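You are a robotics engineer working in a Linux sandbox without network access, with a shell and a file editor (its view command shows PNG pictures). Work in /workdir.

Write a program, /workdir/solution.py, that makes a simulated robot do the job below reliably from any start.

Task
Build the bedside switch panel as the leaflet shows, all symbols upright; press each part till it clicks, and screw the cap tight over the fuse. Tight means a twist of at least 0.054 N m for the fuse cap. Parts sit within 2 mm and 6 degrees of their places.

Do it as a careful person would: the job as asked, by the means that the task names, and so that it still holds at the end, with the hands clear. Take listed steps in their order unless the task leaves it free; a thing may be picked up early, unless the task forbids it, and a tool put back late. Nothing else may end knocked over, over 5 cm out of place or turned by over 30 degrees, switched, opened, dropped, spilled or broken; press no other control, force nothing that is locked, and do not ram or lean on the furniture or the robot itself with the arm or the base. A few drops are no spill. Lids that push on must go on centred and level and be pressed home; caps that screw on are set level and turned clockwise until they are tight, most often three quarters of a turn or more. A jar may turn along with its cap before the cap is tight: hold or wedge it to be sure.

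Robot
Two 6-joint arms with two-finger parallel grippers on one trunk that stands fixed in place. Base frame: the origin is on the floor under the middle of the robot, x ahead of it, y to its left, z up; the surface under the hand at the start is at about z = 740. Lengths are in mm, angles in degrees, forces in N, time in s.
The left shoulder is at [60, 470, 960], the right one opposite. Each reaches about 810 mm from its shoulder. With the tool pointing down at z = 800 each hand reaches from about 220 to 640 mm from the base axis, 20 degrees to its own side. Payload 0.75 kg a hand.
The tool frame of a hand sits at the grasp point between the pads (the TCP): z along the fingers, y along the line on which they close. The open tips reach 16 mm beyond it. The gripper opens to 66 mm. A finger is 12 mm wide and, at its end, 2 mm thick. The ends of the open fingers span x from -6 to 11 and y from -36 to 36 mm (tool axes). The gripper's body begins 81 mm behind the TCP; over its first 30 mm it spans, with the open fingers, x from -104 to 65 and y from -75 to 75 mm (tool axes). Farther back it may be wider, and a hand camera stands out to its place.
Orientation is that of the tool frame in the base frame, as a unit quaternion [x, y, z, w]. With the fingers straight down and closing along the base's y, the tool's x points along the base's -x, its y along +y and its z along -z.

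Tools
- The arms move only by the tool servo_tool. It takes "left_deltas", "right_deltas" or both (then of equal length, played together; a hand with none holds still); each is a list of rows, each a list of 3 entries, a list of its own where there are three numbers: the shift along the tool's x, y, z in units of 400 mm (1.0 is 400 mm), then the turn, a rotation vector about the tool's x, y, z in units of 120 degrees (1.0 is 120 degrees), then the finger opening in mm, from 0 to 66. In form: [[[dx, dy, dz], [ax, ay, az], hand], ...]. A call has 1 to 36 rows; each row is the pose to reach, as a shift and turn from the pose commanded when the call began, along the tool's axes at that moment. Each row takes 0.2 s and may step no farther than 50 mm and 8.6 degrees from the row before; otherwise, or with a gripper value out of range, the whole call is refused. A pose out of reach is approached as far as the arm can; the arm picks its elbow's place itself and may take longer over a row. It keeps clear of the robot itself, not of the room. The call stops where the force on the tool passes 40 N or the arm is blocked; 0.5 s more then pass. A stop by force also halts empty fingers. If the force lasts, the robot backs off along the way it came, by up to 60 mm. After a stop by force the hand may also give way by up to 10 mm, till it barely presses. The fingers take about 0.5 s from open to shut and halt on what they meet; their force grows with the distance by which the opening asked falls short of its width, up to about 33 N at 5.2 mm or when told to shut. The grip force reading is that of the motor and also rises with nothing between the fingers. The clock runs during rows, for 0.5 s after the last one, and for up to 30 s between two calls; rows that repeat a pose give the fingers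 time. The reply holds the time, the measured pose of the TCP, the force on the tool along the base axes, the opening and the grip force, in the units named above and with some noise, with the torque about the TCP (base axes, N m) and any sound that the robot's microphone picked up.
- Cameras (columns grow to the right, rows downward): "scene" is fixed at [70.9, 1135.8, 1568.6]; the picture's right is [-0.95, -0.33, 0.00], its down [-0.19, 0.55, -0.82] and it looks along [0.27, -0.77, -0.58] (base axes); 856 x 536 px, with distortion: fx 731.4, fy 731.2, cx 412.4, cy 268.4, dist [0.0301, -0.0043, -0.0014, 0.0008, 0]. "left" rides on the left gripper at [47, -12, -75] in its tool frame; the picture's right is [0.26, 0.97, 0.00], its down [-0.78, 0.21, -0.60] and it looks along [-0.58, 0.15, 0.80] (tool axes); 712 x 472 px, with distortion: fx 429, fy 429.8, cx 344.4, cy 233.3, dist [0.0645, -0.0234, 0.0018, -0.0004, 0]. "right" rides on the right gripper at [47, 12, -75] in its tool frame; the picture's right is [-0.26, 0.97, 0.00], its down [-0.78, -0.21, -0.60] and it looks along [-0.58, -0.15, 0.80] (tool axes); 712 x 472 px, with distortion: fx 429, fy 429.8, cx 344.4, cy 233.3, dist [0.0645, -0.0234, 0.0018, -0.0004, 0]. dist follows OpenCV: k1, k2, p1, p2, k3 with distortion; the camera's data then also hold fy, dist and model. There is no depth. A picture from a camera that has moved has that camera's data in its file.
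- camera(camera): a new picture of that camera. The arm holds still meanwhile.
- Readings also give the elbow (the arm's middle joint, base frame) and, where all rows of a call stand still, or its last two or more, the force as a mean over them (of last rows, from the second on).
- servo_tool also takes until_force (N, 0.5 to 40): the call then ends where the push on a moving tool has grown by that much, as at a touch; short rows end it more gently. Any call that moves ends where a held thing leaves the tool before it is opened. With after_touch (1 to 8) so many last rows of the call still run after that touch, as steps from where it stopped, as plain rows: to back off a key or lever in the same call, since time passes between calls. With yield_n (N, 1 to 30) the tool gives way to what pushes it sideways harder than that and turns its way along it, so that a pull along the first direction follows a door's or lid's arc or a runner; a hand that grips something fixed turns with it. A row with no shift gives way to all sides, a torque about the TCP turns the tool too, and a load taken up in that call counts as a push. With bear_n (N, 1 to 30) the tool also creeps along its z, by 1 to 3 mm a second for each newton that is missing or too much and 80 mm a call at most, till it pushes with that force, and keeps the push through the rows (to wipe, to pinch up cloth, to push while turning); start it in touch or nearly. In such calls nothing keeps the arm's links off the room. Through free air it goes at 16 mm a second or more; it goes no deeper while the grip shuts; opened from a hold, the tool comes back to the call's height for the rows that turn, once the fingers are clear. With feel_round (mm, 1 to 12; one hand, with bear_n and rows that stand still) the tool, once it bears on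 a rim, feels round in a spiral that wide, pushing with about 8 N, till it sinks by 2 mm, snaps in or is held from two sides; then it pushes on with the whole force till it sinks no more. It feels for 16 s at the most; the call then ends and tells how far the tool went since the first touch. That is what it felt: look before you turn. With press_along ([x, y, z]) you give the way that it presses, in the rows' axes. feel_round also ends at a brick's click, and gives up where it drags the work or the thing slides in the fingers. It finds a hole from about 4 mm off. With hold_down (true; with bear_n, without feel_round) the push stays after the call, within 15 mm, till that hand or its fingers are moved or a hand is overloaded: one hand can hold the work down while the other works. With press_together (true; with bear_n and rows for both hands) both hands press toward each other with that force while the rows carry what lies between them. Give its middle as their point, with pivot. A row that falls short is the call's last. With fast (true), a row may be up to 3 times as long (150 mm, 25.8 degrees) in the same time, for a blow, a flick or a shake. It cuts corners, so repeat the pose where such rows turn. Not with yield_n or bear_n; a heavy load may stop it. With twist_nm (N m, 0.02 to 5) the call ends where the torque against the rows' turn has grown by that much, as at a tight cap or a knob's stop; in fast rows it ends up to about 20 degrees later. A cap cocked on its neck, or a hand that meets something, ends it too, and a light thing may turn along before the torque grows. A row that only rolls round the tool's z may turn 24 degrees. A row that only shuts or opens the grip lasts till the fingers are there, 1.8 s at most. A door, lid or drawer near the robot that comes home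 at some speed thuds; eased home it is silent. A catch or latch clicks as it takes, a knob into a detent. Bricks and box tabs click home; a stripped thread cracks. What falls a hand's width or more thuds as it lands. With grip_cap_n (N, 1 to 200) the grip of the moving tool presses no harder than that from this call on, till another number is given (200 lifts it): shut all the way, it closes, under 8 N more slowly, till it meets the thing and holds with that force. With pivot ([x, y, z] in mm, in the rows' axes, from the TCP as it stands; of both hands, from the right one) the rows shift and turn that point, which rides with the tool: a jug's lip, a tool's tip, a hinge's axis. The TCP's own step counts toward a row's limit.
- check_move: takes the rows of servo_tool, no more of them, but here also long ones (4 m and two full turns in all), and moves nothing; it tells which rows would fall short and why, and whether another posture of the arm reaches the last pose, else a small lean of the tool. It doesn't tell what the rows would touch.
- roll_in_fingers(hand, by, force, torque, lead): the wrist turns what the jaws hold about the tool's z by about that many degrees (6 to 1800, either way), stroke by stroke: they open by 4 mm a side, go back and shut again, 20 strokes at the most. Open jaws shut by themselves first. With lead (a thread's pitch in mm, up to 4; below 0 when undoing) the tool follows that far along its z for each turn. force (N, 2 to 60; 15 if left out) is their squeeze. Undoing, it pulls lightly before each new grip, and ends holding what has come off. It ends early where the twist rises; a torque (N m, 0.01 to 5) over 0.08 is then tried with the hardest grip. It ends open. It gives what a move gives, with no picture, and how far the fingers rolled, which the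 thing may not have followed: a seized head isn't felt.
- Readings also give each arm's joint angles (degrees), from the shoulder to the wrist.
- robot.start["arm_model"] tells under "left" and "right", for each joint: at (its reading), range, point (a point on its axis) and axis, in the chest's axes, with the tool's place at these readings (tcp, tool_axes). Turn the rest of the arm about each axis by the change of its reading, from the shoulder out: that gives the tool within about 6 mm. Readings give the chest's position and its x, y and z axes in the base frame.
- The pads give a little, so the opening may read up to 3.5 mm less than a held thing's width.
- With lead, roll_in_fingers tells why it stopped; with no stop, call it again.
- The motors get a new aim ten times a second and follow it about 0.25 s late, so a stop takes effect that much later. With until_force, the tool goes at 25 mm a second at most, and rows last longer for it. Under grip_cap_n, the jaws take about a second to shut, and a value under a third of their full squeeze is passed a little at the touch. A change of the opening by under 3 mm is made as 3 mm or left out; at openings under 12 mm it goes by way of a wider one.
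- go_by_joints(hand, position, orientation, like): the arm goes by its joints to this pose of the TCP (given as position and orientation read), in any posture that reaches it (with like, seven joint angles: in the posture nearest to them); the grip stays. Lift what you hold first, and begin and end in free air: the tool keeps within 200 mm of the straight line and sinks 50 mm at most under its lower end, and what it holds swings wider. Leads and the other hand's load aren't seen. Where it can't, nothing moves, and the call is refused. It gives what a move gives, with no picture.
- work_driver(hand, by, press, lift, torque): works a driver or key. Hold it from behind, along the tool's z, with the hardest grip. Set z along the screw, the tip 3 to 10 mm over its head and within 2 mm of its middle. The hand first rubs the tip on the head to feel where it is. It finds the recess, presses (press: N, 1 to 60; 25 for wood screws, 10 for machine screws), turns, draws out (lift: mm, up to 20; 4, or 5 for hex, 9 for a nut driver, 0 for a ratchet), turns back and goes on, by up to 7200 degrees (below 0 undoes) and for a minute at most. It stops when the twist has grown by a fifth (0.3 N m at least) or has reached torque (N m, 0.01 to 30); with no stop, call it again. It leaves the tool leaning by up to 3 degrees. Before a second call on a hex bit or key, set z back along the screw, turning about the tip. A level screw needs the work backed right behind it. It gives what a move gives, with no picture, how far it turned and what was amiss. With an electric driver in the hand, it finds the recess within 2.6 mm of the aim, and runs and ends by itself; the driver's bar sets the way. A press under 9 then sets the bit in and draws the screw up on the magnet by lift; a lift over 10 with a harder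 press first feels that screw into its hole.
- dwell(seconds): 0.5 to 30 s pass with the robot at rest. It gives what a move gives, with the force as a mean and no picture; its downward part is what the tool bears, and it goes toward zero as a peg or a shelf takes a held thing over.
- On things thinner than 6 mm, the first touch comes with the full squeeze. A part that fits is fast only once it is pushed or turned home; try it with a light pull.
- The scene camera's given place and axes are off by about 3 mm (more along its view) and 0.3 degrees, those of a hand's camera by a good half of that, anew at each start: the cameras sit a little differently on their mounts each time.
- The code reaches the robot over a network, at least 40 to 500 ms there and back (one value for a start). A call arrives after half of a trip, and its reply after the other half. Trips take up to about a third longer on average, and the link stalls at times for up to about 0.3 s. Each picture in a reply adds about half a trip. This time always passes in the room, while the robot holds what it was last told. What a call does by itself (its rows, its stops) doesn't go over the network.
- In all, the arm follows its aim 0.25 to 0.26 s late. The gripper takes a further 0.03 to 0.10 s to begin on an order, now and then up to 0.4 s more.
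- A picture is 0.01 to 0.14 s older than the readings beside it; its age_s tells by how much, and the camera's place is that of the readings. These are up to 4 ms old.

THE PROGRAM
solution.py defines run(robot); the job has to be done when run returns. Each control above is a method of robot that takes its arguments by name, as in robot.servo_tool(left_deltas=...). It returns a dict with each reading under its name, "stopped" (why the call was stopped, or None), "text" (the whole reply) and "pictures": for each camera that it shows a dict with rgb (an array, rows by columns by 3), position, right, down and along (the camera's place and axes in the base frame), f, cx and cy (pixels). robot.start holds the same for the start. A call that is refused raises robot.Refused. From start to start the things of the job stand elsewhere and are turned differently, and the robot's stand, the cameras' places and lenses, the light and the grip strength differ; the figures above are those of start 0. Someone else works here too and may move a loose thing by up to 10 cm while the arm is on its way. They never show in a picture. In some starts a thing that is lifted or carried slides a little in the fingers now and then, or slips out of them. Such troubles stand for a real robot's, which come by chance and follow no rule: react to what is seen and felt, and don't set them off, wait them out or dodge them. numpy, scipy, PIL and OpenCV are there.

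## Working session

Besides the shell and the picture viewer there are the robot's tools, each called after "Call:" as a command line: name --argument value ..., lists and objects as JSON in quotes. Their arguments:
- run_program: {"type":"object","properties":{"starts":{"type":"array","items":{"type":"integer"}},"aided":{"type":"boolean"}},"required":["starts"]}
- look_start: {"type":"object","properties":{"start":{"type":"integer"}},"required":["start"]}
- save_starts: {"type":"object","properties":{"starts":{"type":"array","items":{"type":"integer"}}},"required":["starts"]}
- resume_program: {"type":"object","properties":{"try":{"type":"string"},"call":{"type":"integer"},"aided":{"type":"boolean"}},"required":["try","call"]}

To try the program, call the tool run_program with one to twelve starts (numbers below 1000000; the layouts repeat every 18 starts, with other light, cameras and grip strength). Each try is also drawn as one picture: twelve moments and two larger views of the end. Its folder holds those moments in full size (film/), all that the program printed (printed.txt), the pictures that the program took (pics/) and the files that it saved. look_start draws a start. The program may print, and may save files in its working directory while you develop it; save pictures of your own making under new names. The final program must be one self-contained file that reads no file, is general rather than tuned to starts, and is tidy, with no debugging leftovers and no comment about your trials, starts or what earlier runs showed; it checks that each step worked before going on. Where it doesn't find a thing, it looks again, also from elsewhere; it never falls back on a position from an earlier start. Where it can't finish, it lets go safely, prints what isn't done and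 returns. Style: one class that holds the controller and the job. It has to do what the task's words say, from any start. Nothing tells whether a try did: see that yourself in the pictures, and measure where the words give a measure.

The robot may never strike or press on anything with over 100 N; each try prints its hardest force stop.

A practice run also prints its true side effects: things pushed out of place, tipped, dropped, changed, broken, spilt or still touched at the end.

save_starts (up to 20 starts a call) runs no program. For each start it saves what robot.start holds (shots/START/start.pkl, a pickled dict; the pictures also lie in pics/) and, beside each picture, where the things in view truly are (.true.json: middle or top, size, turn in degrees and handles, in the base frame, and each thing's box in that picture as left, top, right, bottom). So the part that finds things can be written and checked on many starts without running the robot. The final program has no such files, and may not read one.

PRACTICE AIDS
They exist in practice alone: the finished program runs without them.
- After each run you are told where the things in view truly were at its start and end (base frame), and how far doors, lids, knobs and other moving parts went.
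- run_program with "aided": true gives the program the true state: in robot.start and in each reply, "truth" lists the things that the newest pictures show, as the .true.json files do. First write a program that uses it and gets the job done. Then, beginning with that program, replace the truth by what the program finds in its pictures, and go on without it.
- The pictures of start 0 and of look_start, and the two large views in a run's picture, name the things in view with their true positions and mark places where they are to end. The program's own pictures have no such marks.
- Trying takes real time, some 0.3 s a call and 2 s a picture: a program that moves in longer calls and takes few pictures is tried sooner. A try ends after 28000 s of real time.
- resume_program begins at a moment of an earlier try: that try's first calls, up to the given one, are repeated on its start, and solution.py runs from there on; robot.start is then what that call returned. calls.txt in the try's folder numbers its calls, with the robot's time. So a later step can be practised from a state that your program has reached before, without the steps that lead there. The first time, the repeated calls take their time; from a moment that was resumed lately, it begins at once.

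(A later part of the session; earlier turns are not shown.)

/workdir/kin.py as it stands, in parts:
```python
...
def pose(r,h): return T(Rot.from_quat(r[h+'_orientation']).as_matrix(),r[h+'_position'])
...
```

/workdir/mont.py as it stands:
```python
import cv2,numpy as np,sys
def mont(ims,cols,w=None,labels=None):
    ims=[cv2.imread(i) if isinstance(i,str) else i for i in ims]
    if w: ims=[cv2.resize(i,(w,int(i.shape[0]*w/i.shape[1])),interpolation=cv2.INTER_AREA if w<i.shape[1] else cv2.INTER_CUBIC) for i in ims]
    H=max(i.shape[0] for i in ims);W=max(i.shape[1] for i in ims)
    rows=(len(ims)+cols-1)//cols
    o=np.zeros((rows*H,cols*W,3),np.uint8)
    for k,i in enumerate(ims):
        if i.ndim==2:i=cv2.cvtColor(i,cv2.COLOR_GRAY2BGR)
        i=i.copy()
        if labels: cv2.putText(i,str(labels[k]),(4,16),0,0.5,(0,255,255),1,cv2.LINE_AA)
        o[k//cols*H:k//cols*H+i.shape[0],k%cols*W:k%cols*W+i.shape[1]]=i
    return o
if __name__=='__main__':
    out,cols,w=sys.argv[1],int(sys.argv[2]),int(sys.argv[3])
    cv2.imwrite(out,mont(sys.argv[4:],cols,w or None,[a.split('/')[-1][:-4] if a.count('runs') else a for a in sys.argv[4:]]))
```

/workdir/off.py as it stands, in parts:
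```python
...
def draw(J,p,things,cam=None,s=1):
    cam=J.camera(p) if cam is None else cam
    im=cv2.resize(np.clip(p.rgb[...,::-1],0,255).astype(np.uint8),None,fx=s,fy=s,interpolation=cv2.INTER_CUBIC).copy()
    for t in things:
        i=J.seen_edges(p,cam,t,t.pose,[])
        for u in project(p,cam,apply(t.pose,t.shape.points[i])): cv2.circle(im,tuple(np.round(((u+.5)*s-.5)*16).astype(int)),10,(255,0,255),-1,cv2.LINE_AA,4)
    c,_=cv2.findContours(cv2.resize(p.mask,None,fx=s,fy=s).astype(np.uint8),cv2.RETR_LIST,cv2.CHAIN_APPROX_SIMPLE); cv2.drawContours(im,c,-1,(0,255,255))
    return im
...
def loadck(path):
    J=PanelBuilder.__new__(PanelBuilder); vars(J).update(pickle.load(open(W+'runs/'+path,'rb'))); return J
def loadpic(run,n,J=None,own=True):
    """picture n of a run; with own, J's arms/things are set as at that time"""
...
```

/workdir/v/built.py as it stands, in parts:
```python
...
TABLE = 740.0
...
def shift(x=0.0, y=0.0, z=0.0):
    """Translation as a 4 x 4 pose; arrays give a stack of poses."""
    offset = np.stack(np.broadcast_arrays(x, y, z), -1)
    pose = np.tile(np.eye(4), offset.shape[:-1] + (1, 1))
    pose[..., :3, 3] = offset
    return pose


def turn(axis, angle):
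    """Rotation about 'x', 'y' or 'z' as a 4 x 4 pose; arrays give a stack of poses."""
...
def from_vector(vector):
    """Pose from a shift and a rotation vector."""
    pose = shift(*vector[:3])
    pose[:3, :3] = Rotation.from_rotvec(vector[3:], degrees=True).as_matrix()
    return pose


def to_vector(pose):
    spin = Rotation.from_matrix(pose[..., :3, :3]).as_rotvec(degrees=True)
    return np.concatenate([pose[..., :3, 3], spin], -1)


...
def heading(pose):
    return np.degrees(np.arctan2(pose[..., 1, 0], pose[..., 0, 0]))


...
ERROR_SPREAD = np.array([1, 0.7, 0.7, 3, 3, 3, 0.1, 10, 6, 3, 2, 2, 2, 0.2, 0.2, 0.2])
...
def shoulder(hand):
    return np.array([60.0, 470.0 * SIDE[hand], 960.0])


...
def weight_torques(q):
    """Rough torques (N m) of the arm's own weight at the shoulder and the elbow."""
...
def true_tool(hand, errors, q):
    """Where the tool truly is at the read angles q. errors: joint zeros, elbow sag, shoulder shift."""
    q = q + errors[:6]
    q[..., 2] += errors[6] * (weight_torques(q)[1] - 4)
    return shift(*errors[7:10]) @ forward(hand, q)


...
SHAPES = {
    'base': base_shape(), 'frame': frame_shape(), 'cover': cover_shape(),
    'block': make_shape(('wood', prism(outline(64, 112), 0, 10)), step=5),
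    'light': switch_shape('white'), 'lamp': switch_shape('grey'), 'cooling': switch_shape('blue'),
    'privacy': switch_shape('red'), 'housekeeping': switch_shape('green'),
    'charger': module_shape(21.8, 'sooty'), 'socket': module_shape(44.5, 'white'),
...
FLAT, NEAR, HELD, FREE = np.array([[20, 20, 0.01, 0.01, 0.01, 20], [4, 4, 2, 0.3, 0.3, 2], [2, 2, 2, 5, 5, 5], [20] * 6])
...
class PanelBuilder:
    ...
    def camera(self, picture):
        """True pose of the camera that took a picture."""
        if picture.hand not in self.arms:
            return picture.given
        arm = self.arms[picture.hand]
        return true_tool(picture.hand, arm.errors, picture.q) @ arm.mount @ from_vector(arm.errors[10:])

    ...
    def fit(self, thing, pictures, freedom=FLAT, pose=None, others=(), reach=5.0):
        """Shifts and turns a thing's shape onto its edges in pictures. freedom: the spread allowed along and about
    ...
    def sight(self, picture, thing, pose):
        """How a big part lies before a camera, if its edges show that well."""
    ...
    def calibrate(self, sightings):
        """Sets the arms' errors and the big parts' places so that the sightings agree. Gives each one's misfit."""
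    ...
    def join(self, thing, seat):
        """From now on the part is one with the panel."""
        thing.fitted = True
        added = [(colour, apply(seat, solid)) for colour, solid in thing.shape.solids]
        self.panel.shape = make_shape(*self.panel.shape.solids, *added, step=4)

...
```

View /workdir/v/m.png

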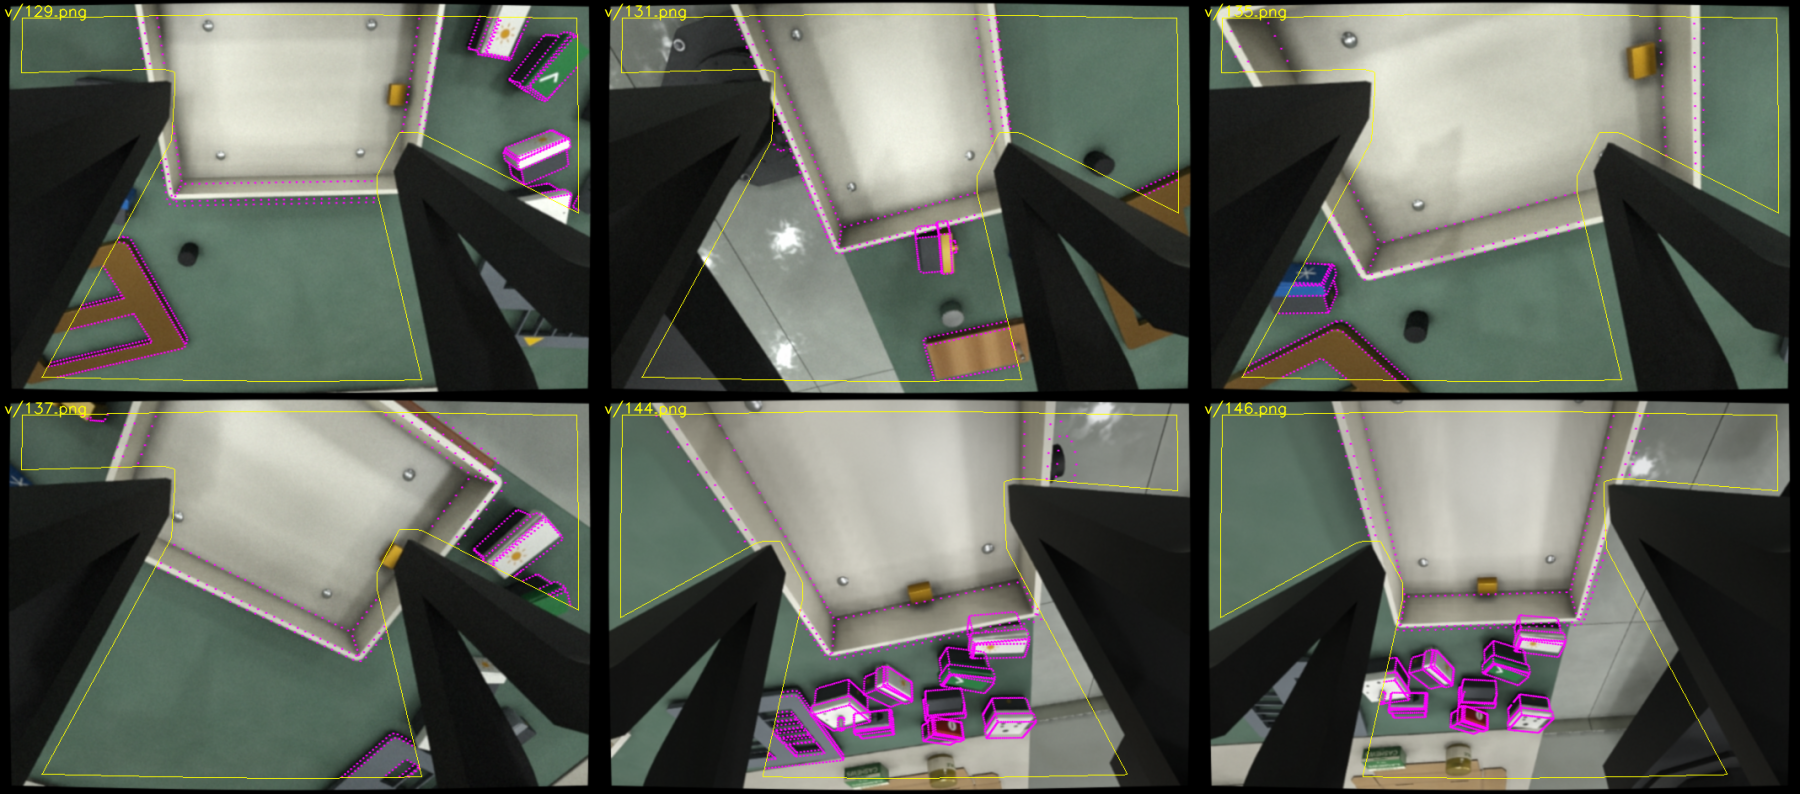

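```bash
cd /workdir && cat > an16.py <<'EOF'
from off import *
run=sys.argv[1]; J=loadck(run+'/ck_%s.pkl'%sys.argv[2]); ns=[int(x) for x in sys.argv[3:]]
for t in J.things: t.shape=SHAPES[t.kind]
ps=[loadpic(run,n,J,own=False)[1] for n in ns]; ims=[]
for p in ps:
    f=J.fit(J.panel,[p],FREE,J.panel.pose,reach=7); f=J.fit(J.panel,[p],FREE,f.pose,reach=2.5)
    g=J.fit(J.panel,[p],FLAT,J.panel.pose,reach=7)
    print(p.n,p.hand,'%.2f/%d'%(f.share,f.count),to_vector(inv(J.panel.pose)@f.pose),'flat %.2f'%g.share,to_vector(inv(J.panel.pose)@g.pose)[[0,1,5]])
    cv2.imwrite('v/%d.png'%p.n,draw(J,p,[Record(shape=J.panel.shape,pose=f.pose)],s=2)); 
EOF
python3 an16.py 054_start9 146 127 129 131 133 135 137 140 142 144 146; python3 mont.py v/m.png 2 1000 v/135.png v/144.png
```

```text
127 left 0.84/249 [ 0.28  0.13 -1.18  0.31  0.39  0.17] flat 0.81 [-0.46 -0.17  0.22]
129 left 0.85/166 [ 0.36 -0.02 -0.87  0.12 -0.21  0.08] flat 0.86 [ 0.37 -0.45  0.2 ]
131 left 0.80/226 [ 0.38  0.21 -1.19  0.26  0.77  0.03] flat 0.79 [-0.68  0.36  0.22]
133 left 0.89/169 [ 0.17  0.34 -1.06  0.28  0.25  0.12] flat 0.79 [-1.44 -0.39 -0.07]
135 left 0.80/143 [ 0.25  0.26 -1.02  0.24  0.12  0.16] flat 0.67 [ 0.72 -0.41  0.11]
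137 left 0.84/186 [ 0.35  0.09 -1.03  0.45 -0.33  0.02] flat 0.76 [ 1.26 -0.33 -0.07]
140 right 0.91/242 [-1.38  0.32 -2.88  0.57 -0.11  0.01] flat 0.82 [ 0.71 -2.48  0.16]
142 right 0.93/205 [-0.69  1.11 -3.42  0.47  0.1   0.13] flat 0.52 [-2.03 -0.5  -0.77]
144 right 0.90/168 [-1.11  0.85 -3.1   0.28 -0.21  0.09] flat 0.80 [ 3.22 -0.94  0.17]
146 right 0.88/206 [-0.94  0.66 -3.11  0.51 -0.29 -0.07] flat 0.79 [ 3.03  1.91 -0.08]
```

View /workdir/v/m.png

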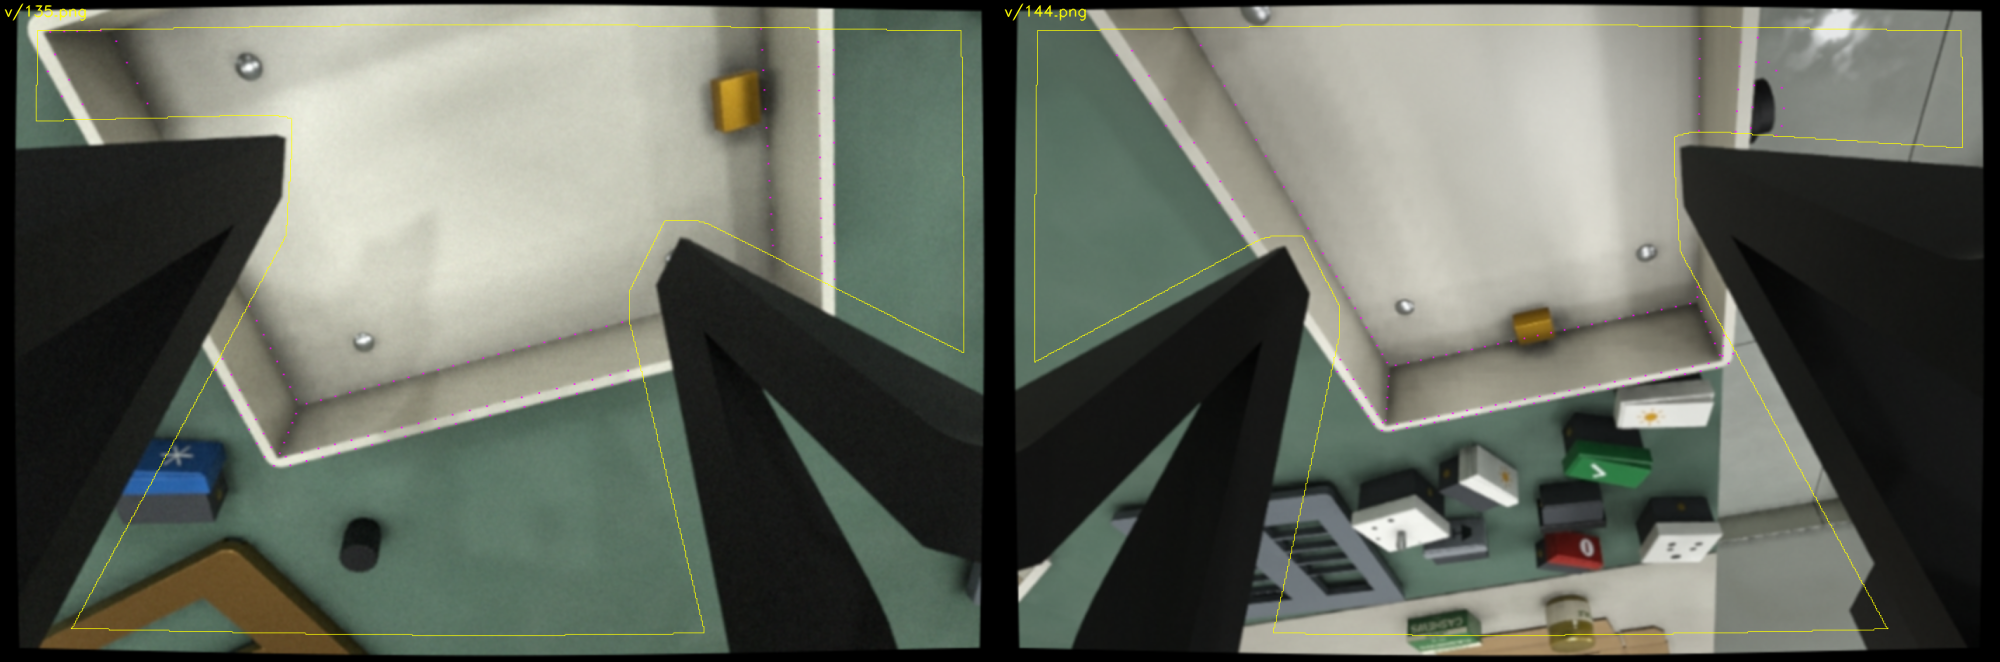

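```bash
cd /workdir && sed -n '/^# ------.*arm/,$p' src/a_geometry.py | head -120
```

```text
# ---------------------------------------------------------------- the arms

SIDE = {'left': 1, 'right': -1}
UPPER_ARM, FOREARM, WRIST, TIP = (60.0, 0.0, 300.0), 300.0, 199.8, 16.0
JOINT_RANGE = np.array([[-110, -60, 22, -135, 12, -170], [110, 66, 172, 135, 121, 170]])
ERROR_SPREAD = np.array([1, 0.7, 0.7, 3, 3, 3, 0.1, 10, 6, 3, 2, 2, 2, 0.2, 0.2, 0.2])
HAND_BALLS = np.array([(0, 0, 0, 58), (0, 38, -62, 65), (0, -38, -62, 65), (-85, 0, -115, 57), (38, 0, -95, 58)])
JOINT_GIVE = np.array([0.2, 0.23, 0.22, 0.4, 0.4, 0.4])  # degrees per N m


def shoulder(hand):
    return np.array([60.0, 470.0 * SIDE[hand], 960.0])


def link_poses(hand, q):
    """Poses of the six joints and of the tool for joint angles q."""
    s, q = -SIDE[hand], np.moveaxis(q, -1, 0)
    steps = [shift(*shoulder(hand)) @ turn('z', s * q[0]), turn('y', q[1]),
             shift(*UPPER_ARM) @ turn('y', q[2] - 90), shift(FOREARM) @ turn('x', s * q[3]),
             turn('y', q[4]), turn('x', s * q[5]), turn('y', 90) @ shift(z=WRIST)]
    for k in range(1, 7):
        steps[k] = steps[k - 1] @ steps[k]
    return steps


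def forward(hand, q):
    return link_poses(hand, q)[-1]


def inverse(hand, pose):
    """Joint angles for a tool pose (elbow up, wrist bent down); NaN where it is too far."""
    s = -SIDE[hand]
    wrist = pose[..., :3, 3] - WRIST * pose[..., :3, 2] - shoulder(hand)
    span, upper, crank = norm(wrist, axis=-1), norm(UPPER_ARM), np.arctan2(UPPER_ARM[0], UPPER_ARM[2])
    with np.errstate(invalid='ignore'):
        lift = np.arccos((upper ** 2 + span ** 2 - FOREARM ** 2) / (2 * upper * span))
        bend = np.arccos((upper ** 2 + FOREARM ** 2 - span ** 2) / (2 * upper * FOREARM))
    q1 = np.degrees(np.arctan2(wrist[..., 1], wrist[..., 0]))
    q2 = 90 - np.degrees(np.arcsin(wrist[..., 2] / span) + lift + crank)
    q3 = 180 - np.degrees(bend - crank)
    rest = turn('y', 90 - q2 - q3) @ turn('z', -q1) @ pose @ turn('y', -90)
    q4 = np.degrees(np.arctan2(rest[..., 1, 0], -rest[..., 2, 0]))
    q5 = np.degrees(np.arccos(np.clip(rest[..., 0, 0], -1, 1)))
    q6 = np.degrees(np.arctan2(rest[..., 0, 1], rest[..., 0, 2]))
    return np.stack([s * q1, q2, q3, s * q4, q5, s * q6], -1)


def body_gap(hand, poses):
    """How far the hand, taken as a few balls, stays off the robot's stand and the column of its own arm."""
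    x, y, z = np.moveaxis(apply(poses, HAND_BALLS[:, :3]), -1, 0)
    stand = np.hypot((x - 157).clip(0), (z - 815).clip(0))
    column = np.hypot((np.hypot(x - 60, y - 470 * SIDE[hand]) - 78).clip(0), (z - 891).clip(0))
    return (np.minimum(stand, column) - HAND_BALLS[:, 3]).min(-1)


def levers(hand, q):
    """Joint torques (N m) for each newton on the fingertips, 6 x 3."""
    links = link_poses(hand, q)
    tip = links[6][:3, 3] + TIP * links[6][:3, 2]
    s = -SIDE[hand]
    axes = [s * Z, Y, Y, s * X, Y, s * X]
    return np.array([np.cross(link[:3, :3] @ axis, tip - link[:3, 3]) for link, axis in zip(links, axes)]) / 1000


def weight_torques(q):
    """Rough torques (N m) of the arm's own weight at the shoulder and the elbow."""
    upper, fore = np.radians(q[..., 1]), np.radians(q[..., 1] + q[..., 2] - 90)
    hand = np.cos(fore) * np.cos(np.radians(q[..., 4])) \
        - np.sin(fore) * np.sin(np.radians(q[..., 4])) * np.cos(np.radians(q[..., 3]))
    elbow = 4.4 * np.cos(fore) + 0.75 * hand
    return elbow + 7.9 * np.sin(upper) + 1.6 * np.cos(upper), elbow


def joint_lag(q):
    """Middle and half width of the band in which an aim leaves a joint standing at q."""
    at_shoulder, at_elbow = weight_torques(q)
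    return (np.array([0, -0.128 * at_shoulder, -0.07 * at_elbow, 0, -0.13, 0]),
            np.array([0.16, 0.3 + 0.055 * abs(at_shoulder), 0.36, 0.15, 0.21, 0.18]))


def true_tool(hand, errors, q):
    """Where the tool truly is at the read angles q. errors: joint zeros, elbow sag, shoulder shift."""
    q = q + errors[:6]
    q[..., 2] += errors[6] * (weight_torques(q)[1] - 4)
    return shift(*errors[7:10]) @ forward(hand, q)


def read_angles(hand, errors, pose):
    """The joint readings at which the tool truly has this pose."""
    q = inverse(hand, shift(*-errors[7:10]) @ pose)
    q[..., 2] -= errors[6] * (weight_torques(q)[1] - 4)
    return q - errors[:6]


def tool_at(tip, bearing, lean=0.0):
    """Tool pose with its fingertips at a point and its camera toward a bearing; lean lowers the camera."""
    return shift(*np.moveaxis(np.asarray(tip, float), -1, 0)) @ turn('z', bearing) @ turn('x', 180) \
        @ turn('y', -np.asarray(lean)) @ shift(z=-TIP)
```

```bash
cd /workdir && cat > an17.py <<'EOF'
from off import *
run=sys.argv[1]; J=loadck(run+'/ck_%s.pkl'%sys.argv[2]); ns=[int(x) for x in sys.argv[3:]]
for t in J.things: t.shape=SHAPES[t.kind]
ps=[loadpic(run,n,J,own=False)[1] for n in ns]
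new=[s for p in ps for s in J.sight(p,J.panel,J.panel.pose)]
S=new+J.sightings
for rep in range(2):
    m=J.calibrate(S)
    print({h:(a.errors).round(2) for h,a in J.arms.items()})
for s,x in zip(S,m):
    seen=J.camera(s)@s.seen; g=np.r_[(seen-s.thing.pose)[:3,3],to_vector(seen@inv(s.thing.pose))[3:]]
    print(s.hand[0],s.thing.pose[:2,3].round(),s.q.round(),g.round(1),'%.1f'%x)
EOF
python3 an17.py 054_start9 146 131 133 135 137 140 142 144 146
```

```text
{'left': array([-1.02, -0.15, -0.1 ,  1.28,  0.89,  1.31, -0.02,  0.35,  0.24, -1.5 ,  0.79,  0.98,  0.4 ,  0.1 ,  0.05,  0.02]), 'right': array([-1.24, -0.27, -0.33,  4.68, -0.95, -2.71, -0.08, -0.34, -0.24, -1.47, -2.12, -0.22,  0.3 ,  0.14,  0.32,  0.25])}
{'left': array([-1.02, -0.15, -0.1 ,  1.28,  0.89,  1.31, -0.02,  0.35,  0.24, -1.5 ,  0.79,  0.98,  0.4 ,  0.1 ,  0.05,  0.02]), 'right': array([-1.24, -0.27, -0.33,  4.68, -0.95, -2.71, -0.08, -0.34, -0.24, -1.47, -2.12, -0.22,  0.3 ,  0.14,  0.32,  0.25])}
l [374.  75.] [ 55.  29.  70. -10.  84. -67.] [ 0.2 -0.4 -1.2  0.8 -0.3  0. ] 2.4
l [374.  75.] [ 49.  22.  98.   5.  51. -31.] [ 0.3 -0.2 -1.1  0.2 -0.3  0.1] 2.6
l [374.  75.] [51. 36. 63.  8. 84. 63.] [ 0.  -0.4 -1.  -0.3 -0.5  0. ] 2.7
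r [374.  75.] [ 76.  39.  61. -23.  72.  67.] [ 0.1  1.3 -2.7 -0.1 -0.5 -0. ] 5.1
r [374.  75.] [64. 47. 53. -8. 71. 22.] [ 0.9  0.6 -3.2  0.1 -0.5  0.1] 4.9
r [374.  75.] [ 58.  48.  51.   1.  74. -32.] [ 0.6  0.9 -2.9 -0.2 -0.3  0.1] 4.6
r [374.  75.] [ 55.  46.  49.   3.  80. -50.] [ 0.4  0.7 -2.9 -0.3 -0.5 -0.1] 4.7
r [604. 124.] [64. 24. 70. -0. 85. 19.] [ 1.6  1.2 -2.2  0.1 -0.4 -0. ] 2.6
r [614. 373.] [64. 24. 70. -0. 85. 19.] [ 1.4  0.3 -1.6 -0.  -0.4 -0.3] 2.5
r [604. 124.] [43. 39. 50.  0. 81. -2.] [ 1.7  1.2 -1.7  0.1 -0.7 -0.1] 2.0
r [ 614. -169.] [31. 37. 49. -0. 93.  1.] [-0.1  0.1  0.5  0.1 -0.3 -0. ] 1.5
r [604. 124.] [53. 19. 79.  4. 92. 23.] [ 1.8  0.3  0.6  0.1 -1.4 -0.3] 2.0
r [ 614. -169.] [53. 19. 79.  4. 92. 23.] [ 0.8  0.1 -1.  -0.  -0.7 -0.3] 1.4
r [ 614. -169.] [ 40.   2. 102.   4.  85.  24.] [-0.3 -0.3  1.3 -0.1 -0.5 -0.4] 2.9
r [ 614. -169.] [15. 22. 74. -0. 83. -1.] [ 0.3  0.5  1.4  0.6 -0.9 -0. ] 3.0
l [ 614. -169.] [64. 25. 71.  0. 85. 19.] [ 1.6 -1.1 -2.1 -0.  -0.2  0. ] 1.8
l [604. 124.] [43. 38. 51.  0. 80. -2.] [ 0.2 -0.2 -0.2  0.2 -0.2  0.1] 1.1
l [ 614. -169.] [43. 38. 51.  0. 80. -2.] [ 0.8 -0.6 -1.3  0.1 -0.2  0.1] 1.0
l [604. 124.] [31. 36. 51. -0. 93.  1.] [ 0.7 -0.2 -1.  -0.  -0.5  0. ] 1.6
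l [614. 373.] [31. 36. 51. -0. 93.  1.] [ 0.1  0.3  0.   0.3 -0.1  0. ] 1.1
l [604. 124.] [53. 18. 80.  4. 91. 23.] [ 4.5 -2.  -4.1 -0.2 -0.7 -0.3] 2.2
l [ 614. -169.] [53. 18. 80.  4. 91. 23.] [ 1.5 -2.  -1.7 -0.7  0.1 -0.4] 1.0
l [604. 124.] [ 40.   2. 102.   4.  85.  24.] [ 2.  -0.4 -1.7 -0.2 -0.5  0. ] 1.5
l [614. 373.] [ 40.   2. 102.   4.  85.  24.] [ 1.2  0.8 -1.   0.1 -0.5 -0. ] 1.5
l [614. 373.] [15. 22. 75. -0. 83. -0.] [-0.4  0.   0.6  0.1 -0.  -0. ] 1.1
l [614. 373.] [ 20. -10. 115.   3.  84.  19.] [ 0.   0.   0.6 -0.1 -0.3  0. ] 1.4
l [614. 373.] [ -6. -13. 118.  -1.  85.  -6.] [-1.1 -0.3  1.9 -0.1 -0.1 -0.1] 2.3
l [614. 373.] [-2. 17. 82. -0. 81. -2.] [-0.  -0.3  0.6  0.  -0.2 -0.1] 1.4
l [604. 124.] [ 13.  46.  51. -11.  85. -78.] [ 0.5 -1.5  0.6 -0.8 -0.4  0.1] 2.0
l [614. 373.] [ 13.  46.  51. -11.  85. -78.] [-0.1 -0.   0.4  0.2 -0.1 -0. ] 1.0
l [614. 373.] [  8.  28.  86.   3.  56. -27.] [-0.2  0.   0.7  0.2 -0.1 -0. ] 1.7
l [614. 373.] [14. 40. 62. -1. 77. 26.] [-0.2  0.2  0.5 -0.  -0.3 -0. ] 1.8
l [614. 373.] [15. 48. 48. -1. 84. 73.] [-0.1  0.2  0.7  0.  -0.5 -0. ] 2.1
l [604. 124.] [36. 38. 59. -2. 73.  3.] [ 0.4  0.1 -0.3 -0.1 -0.4 -0. ] 1.2
r [ 614. -169.] [ 38.  52.  42. -12.  81.  55.] [ 0.2 -0.9  1.1 -0.  -0.9  0. ] 4.1
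r [ 614. -169.] [ 39.  38.  73. -20.  55.  48.] [-0.6 -0.6  1.  -0.1 -0.6  0. ] 3.9
r [604. 124.] [ 25.  45.  57.   2.  72. -34.] [ 0.7  2.9 -0.6  0.   0.1  0.2] 2.0
r [ 614. -169.] [ 25.  45.  57.   2.  72. -34.] [-0.1 -0.1  1.1 -0.3 -0.5 -0.1] 2.9
r [604. 124.] [ 23.  49.  49.   3.  78. -51.] [ 1.   4.2 -2.1 -0.1 -0.2  0.1] 2.5
r [614. 373.] [ 23.  49.  49.   3.  78. -51.] [ 0.4  4.6 -1.  -1.1 -0.3 -0.1] 3.3
r [ 614. -169.] [ 23.  49.  49.   3.  78. -51.] [-0.1  0.   0.8 -0.3 -0.5 -0.1] 2.5
r [604. 124.] [52. 54. 40. -8. 57.  9.] [ 1.5 -0.  -0.5 -0.  -0.5  0. ] 2.9
```

```bash
cd /workdir && cat > an18.py <<'EOF'
"richer calibration models on stored sightings"
from off import *
import copy
def solve(J,S,extra):
    things=list({id(s.thing):s.thing for s in S}.values())
    names=['rx','ry','l1','l2','l3','sag2','f','g2','g3','g5','g4','g6','tz']
    spread=dict(rx=1,ry=1,l1=2,l2=2,l3=2,sag2=.1,f=.01,g2=.02,g3=.02,g5=.02,g4=.02,g6=.02,tz=3)
    def mis(v,full=False):
        out=[];G=[]
        P={id(t):shift(x,y,TABLE)@turn('z',a) for t,(x,y,a) in zip(things,v[32+2*len(extra):].reshape(-1,3))}
        for k,h in enumerate(J.arms):
            e=v[16*k:16*k+16]*ERROR_SPREAD; x=dict.fromkeys(names,0); x.update({n:u*spread[n] for n,u in zip(extra,v[32+k*len(extra):])})
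            ss=[s for s in S if s.hand==h]; q=np.array([s.q for s in ss]); q0=q.copy()
            q[:,1]+=x['sag2']*(weight_torques(q0)[0]-7)
            for j in (2,3,4,5,6): q[:,j-1]+=x['g%d'%j]*(q0[:,j-1]-q0[:,j-1].mean())
            seen=np.array([s.seen for s in ss]); seen[:,2,3]*=1+x['f']
            T=shift(*shoulder(h))@turn('x',x['rx'])@turn('y',x['ry'])@shift(*-shoulder(h))@true_tool(h,e,q)@J.arms[h].mount@from_vector(e[10:])@seen
            H=np.array([P[id(s.thing)] for s in ss]); g=np.c_[(T-H)[:,:3,3],to_vector(T@inv(H))[:,3:]]; G.append(g)
            out.append(np.einsum('nij,nj->ni',[s.weight for s in ss],g))
        g=np.vstack(out); sz=norm(g,axis=1,keepdims=True)+1e-6
        if full: return sz.ravel(),np.vstack(G)
        return np.r_[(g*np.sqrt(np.log1p((sz/4)**2))*4/sz).ravel(),v[:32+2*len(extra)]]
    v=np.concatenate([a.errors/ERROR_SPREAD for a in J.arms.values()]+[np.zeros(2*len(extra))]+[[*t.pose[:2,3],heading(t.pose)] for t in things])
    v=least_squares(mis,v,method='lm',ftol=1e-6).x; sz,G=mis(v,True)
    return 'rms %.2f max %.1f'%(np.sqrt((sz**2).mean()),sz.max())+' '+' '.join('%s %.3f/%.3f'%(n,v[32+i]*spread[n],v[32+len(extra)+i]*spread[n]) for i,n in enumerate(extra))
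if __name__=='__main__':
  for run in sys.argv[2:]:
    cks=sorted(int(f.split('_')[-1][:-4]) for f in glob.glob(f'runs/{run}/ck_*.pkl'))
    J=loadck(f'{run}/ck_{cks[-1]}.pkl'); S=J.sightings
    if run=='054_start9':
        J=loadck(run+'/ck_146.pkl'); J.panel.shape=SHAPES['base']; S=J.sightings+[s for n in (131,133,135,137,140,142,144,146) for s in J.sight(loadpic(run,n,J,own=False)[1],J.panel,J.panel.pose)]
    for ex in sys.argv[1].split('/'): print(run,solve(J,S,[x for x in ex.split(',') if x]))
EOF
python3 an18.py /rx,ry/f/sag2/g2,g3,g5/g4,g6 054_start9; python3 an18.py /rx,ry 054_start1 054_start2 054_start5 046_start4 046_start6 046_start7 046_start14 045_start0 045_start3 045_start8 045_start10
```

```text
054_start9 rms 3.31 max 8.4 
054_start9 rms 1.16 max 3.8 rx -0.097/0.252 ry 0.383/0.717
054_start9 rms 3.38 max 9.0 f -0.001/-0.006
054_start9 rms 3.30 max 8.6 sag2 -0.026/-0.017
054_start9 rms 3.30 max 8.4 g2 0.001/0.004 g3 0.003/0.004 g5 0.003/0.002
054_start9 rms 3.30 max 8.8 g4 -0.002/-0.008 g6 -0.001/-0.003
054_start1 rms 2.32 max 6.3 
054_start1 rms 0.93 max 2.0 rx -0.135/0.209 ry 0.103/0.627
054_start2 rms 1.43 max 2.9 
054_start2 rms 1.05 max 2.3 rx 0.124/-0.186 ry -0.095/0.578
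054_start5 rms 2.01 max 5.4 
054_start5 rms 1.03 max 2.6 rx 0.219/0.161 ry 0.088/0.747
046_start4 rms 1.55 max 2.9 
046_start4 rms 1.01 max 1.9 rx 0.090/0.163 ry 0.024/0.339
046_start6 rms 1.18 max 2.5 
046_start6 rms 0.87 max 2.1 rx -0.048/0.079 ry 0.301/-0.074
046_start7 rms 1.55 max 3.0 
046_start7 rms 1.51 max 3.0 rx -0.042/0.081 ry -0.192/-0.096
046_start14 rms 2.22 max 3.6 
046_start14 rms 1.70 max 3.5 rx -0.140/0.158 ry 0.613/0.459
045_start0 rms 1.00 max 2.1 
045_start0 rms 0.90 max 2.1 rx -0.192/0.069 ry -0.342/-0.044
045_start3 rms 1.51 max 5.0 
045_start3 rms 1.23 max 4.9 rx -0.144/-0.088 ry -0.093/-0.306
045_start8 rms 1.68 max 3.6 
045_start8 rms 1.14 max 3.4 rx 0.055/0.176 ry 0.472/0.227
045_start10 rms 1.27 max 2.4 
045_start10 rms 0.86 max 1.9 rx 0.042/0.017 ry -0.438/-0.200
```

```bash
cd /workdir && python3 an18.py rx,ry,f/rx,ry,sag2/rx,ry,g2,g3,g5/rx,ry,g4,g6 046_start7 046_start14 045_start3 054_start9; grep -n "errors" src/*.py devwrap.py | grep -v "^src/a_geom" | cut -c1-170
```

```text
046_start7 rms 1.50 max 3.0 rx -0.023/0.067 ry -0.190/-0.087 f -0.002/-0.001
046_start7 rms 1.51 max 2.9 rx -0.020/0.091 ry -0.175/-0.115 sag2 0.010/-0.004
046_start7 rms 1.50 max 2.9 rx 0.013/0.097 ry -0.130/-0.127 g2 0.000/-0.000 g3 -0.001/-0.000 g5 -0.000/-0.002
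046_start7 rms 1.50 max 3.0 rx -0.038/0.068 ry -0.183/-0.081 g4 -0.004/-0.000 g6 -0.000/0.000
046_start14 rms 1.68 max 3.5 rx -0.136/0.126 ry 0.609/0.467 f -0.001/-0.003
046_start14 rms 1.69 max 3.5 rx -0.157/0.148 ry 0.578/0.492 sag2 0.027/0.007
046_start14 rms 1.44 max 2.5 rx 0.044/0.150 ry 0.724/0.502 g2 -0.007/-0.000 g3 -0.011/-0.000 g5 -0.001/0.003
046_start14 rms 1.57 max 2.9 rx -0.055/0.154 ry 0.653/0.469 g4 -0.000/-0.006 g6 -0.004/-0.000
045_start3 rms 1.20 max 4.8 rx -0.124/-0.141 ry -0.071/-0.259 f -0.002/-0.004
045_start3 rms 1.23 max 4.9 rx -0.147/-0.102 ry -0.098/-0.284 sag2 -0.003/0.006
045_start3 rms 1.19 max 4.9 rx -0.138/-0.084 ry -0.111/-0.331 g2 0.002/0.001 g3 0.002/0.000 g5 0.001/-0.003
045_start3 rms 1.21 max 4.9 rx -0.151/-0.097 ry -0.127/-0.299 g4 -0.007/0.000 g6 -0.000/0.000
054_start9 rms 1.15 max 3.8 rx -0.090/0.254 ry 0.393/0.715 f -0.001/0.000
054_start9 rms 1.15 max 3.8 rx -0.122/0.252 ry 0.334/0.717 sag2 -0.013/-0.000
054_start9 rms 1.13 max 3.7 rx -0.126/0.261 ry 0.333/0.703 g2 -0.001/0.002 g3 0.000/0.002 g5 -0.000/0.000
054_start9 rms 1.13 max 3.7 rx -0.096/0.246 ry 0.382/0.722 g4 -0.000/0.001 g6 -0.000/-0.001
src/d_0init.py:8:        self.arms = {hand: Record(errors=np.zeros(16), opening=66.0, held=None, parked=False, barred=[])
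src/d_0init.py:25:        self.seen = None  # the panel's pose as the working arm last saw it, that arm's errors included
src/d_motion.py:24:        return true_tool(hand, arm.errors, arm.q)
src/d_motion.py:27:        return read_angles(hand, self.arms[hand].errors, pose)
src/d_motion.py:116:        ends, errors = self.angles(hand, np.array([start, goal])), self.arms[hand].errors
src/d_motion.py:122:        way = true_tool(hand, errors, np.linspace(*ends, count))
src/e_look.py:8:        return true_tool(picture.hand, arm.errors, picture.q) @ arm.mount @ from_vector(arm.errors[10:])
src/e_look.py:26:                corners = project(picture, arm.mount @ from_vector(arm.errors[10:]),
src/g_calibrate.py:14:        """Sets the arms' errors and the big parts' places so that the sightings agree. Gives each one's misfit."""
src/g_calibrate.py:18:            for arm, errors in zip(self.arms.values(), values[:32].reshape(2, 16)):
src/g_calibrate.py:19:                arm.errors = errors * ERROR_SPREAD
src/g_calibrate.py:29:        values = np.concatenate([arm.errors / ERROR_SPREAD for arm in self.arms.values()]
```

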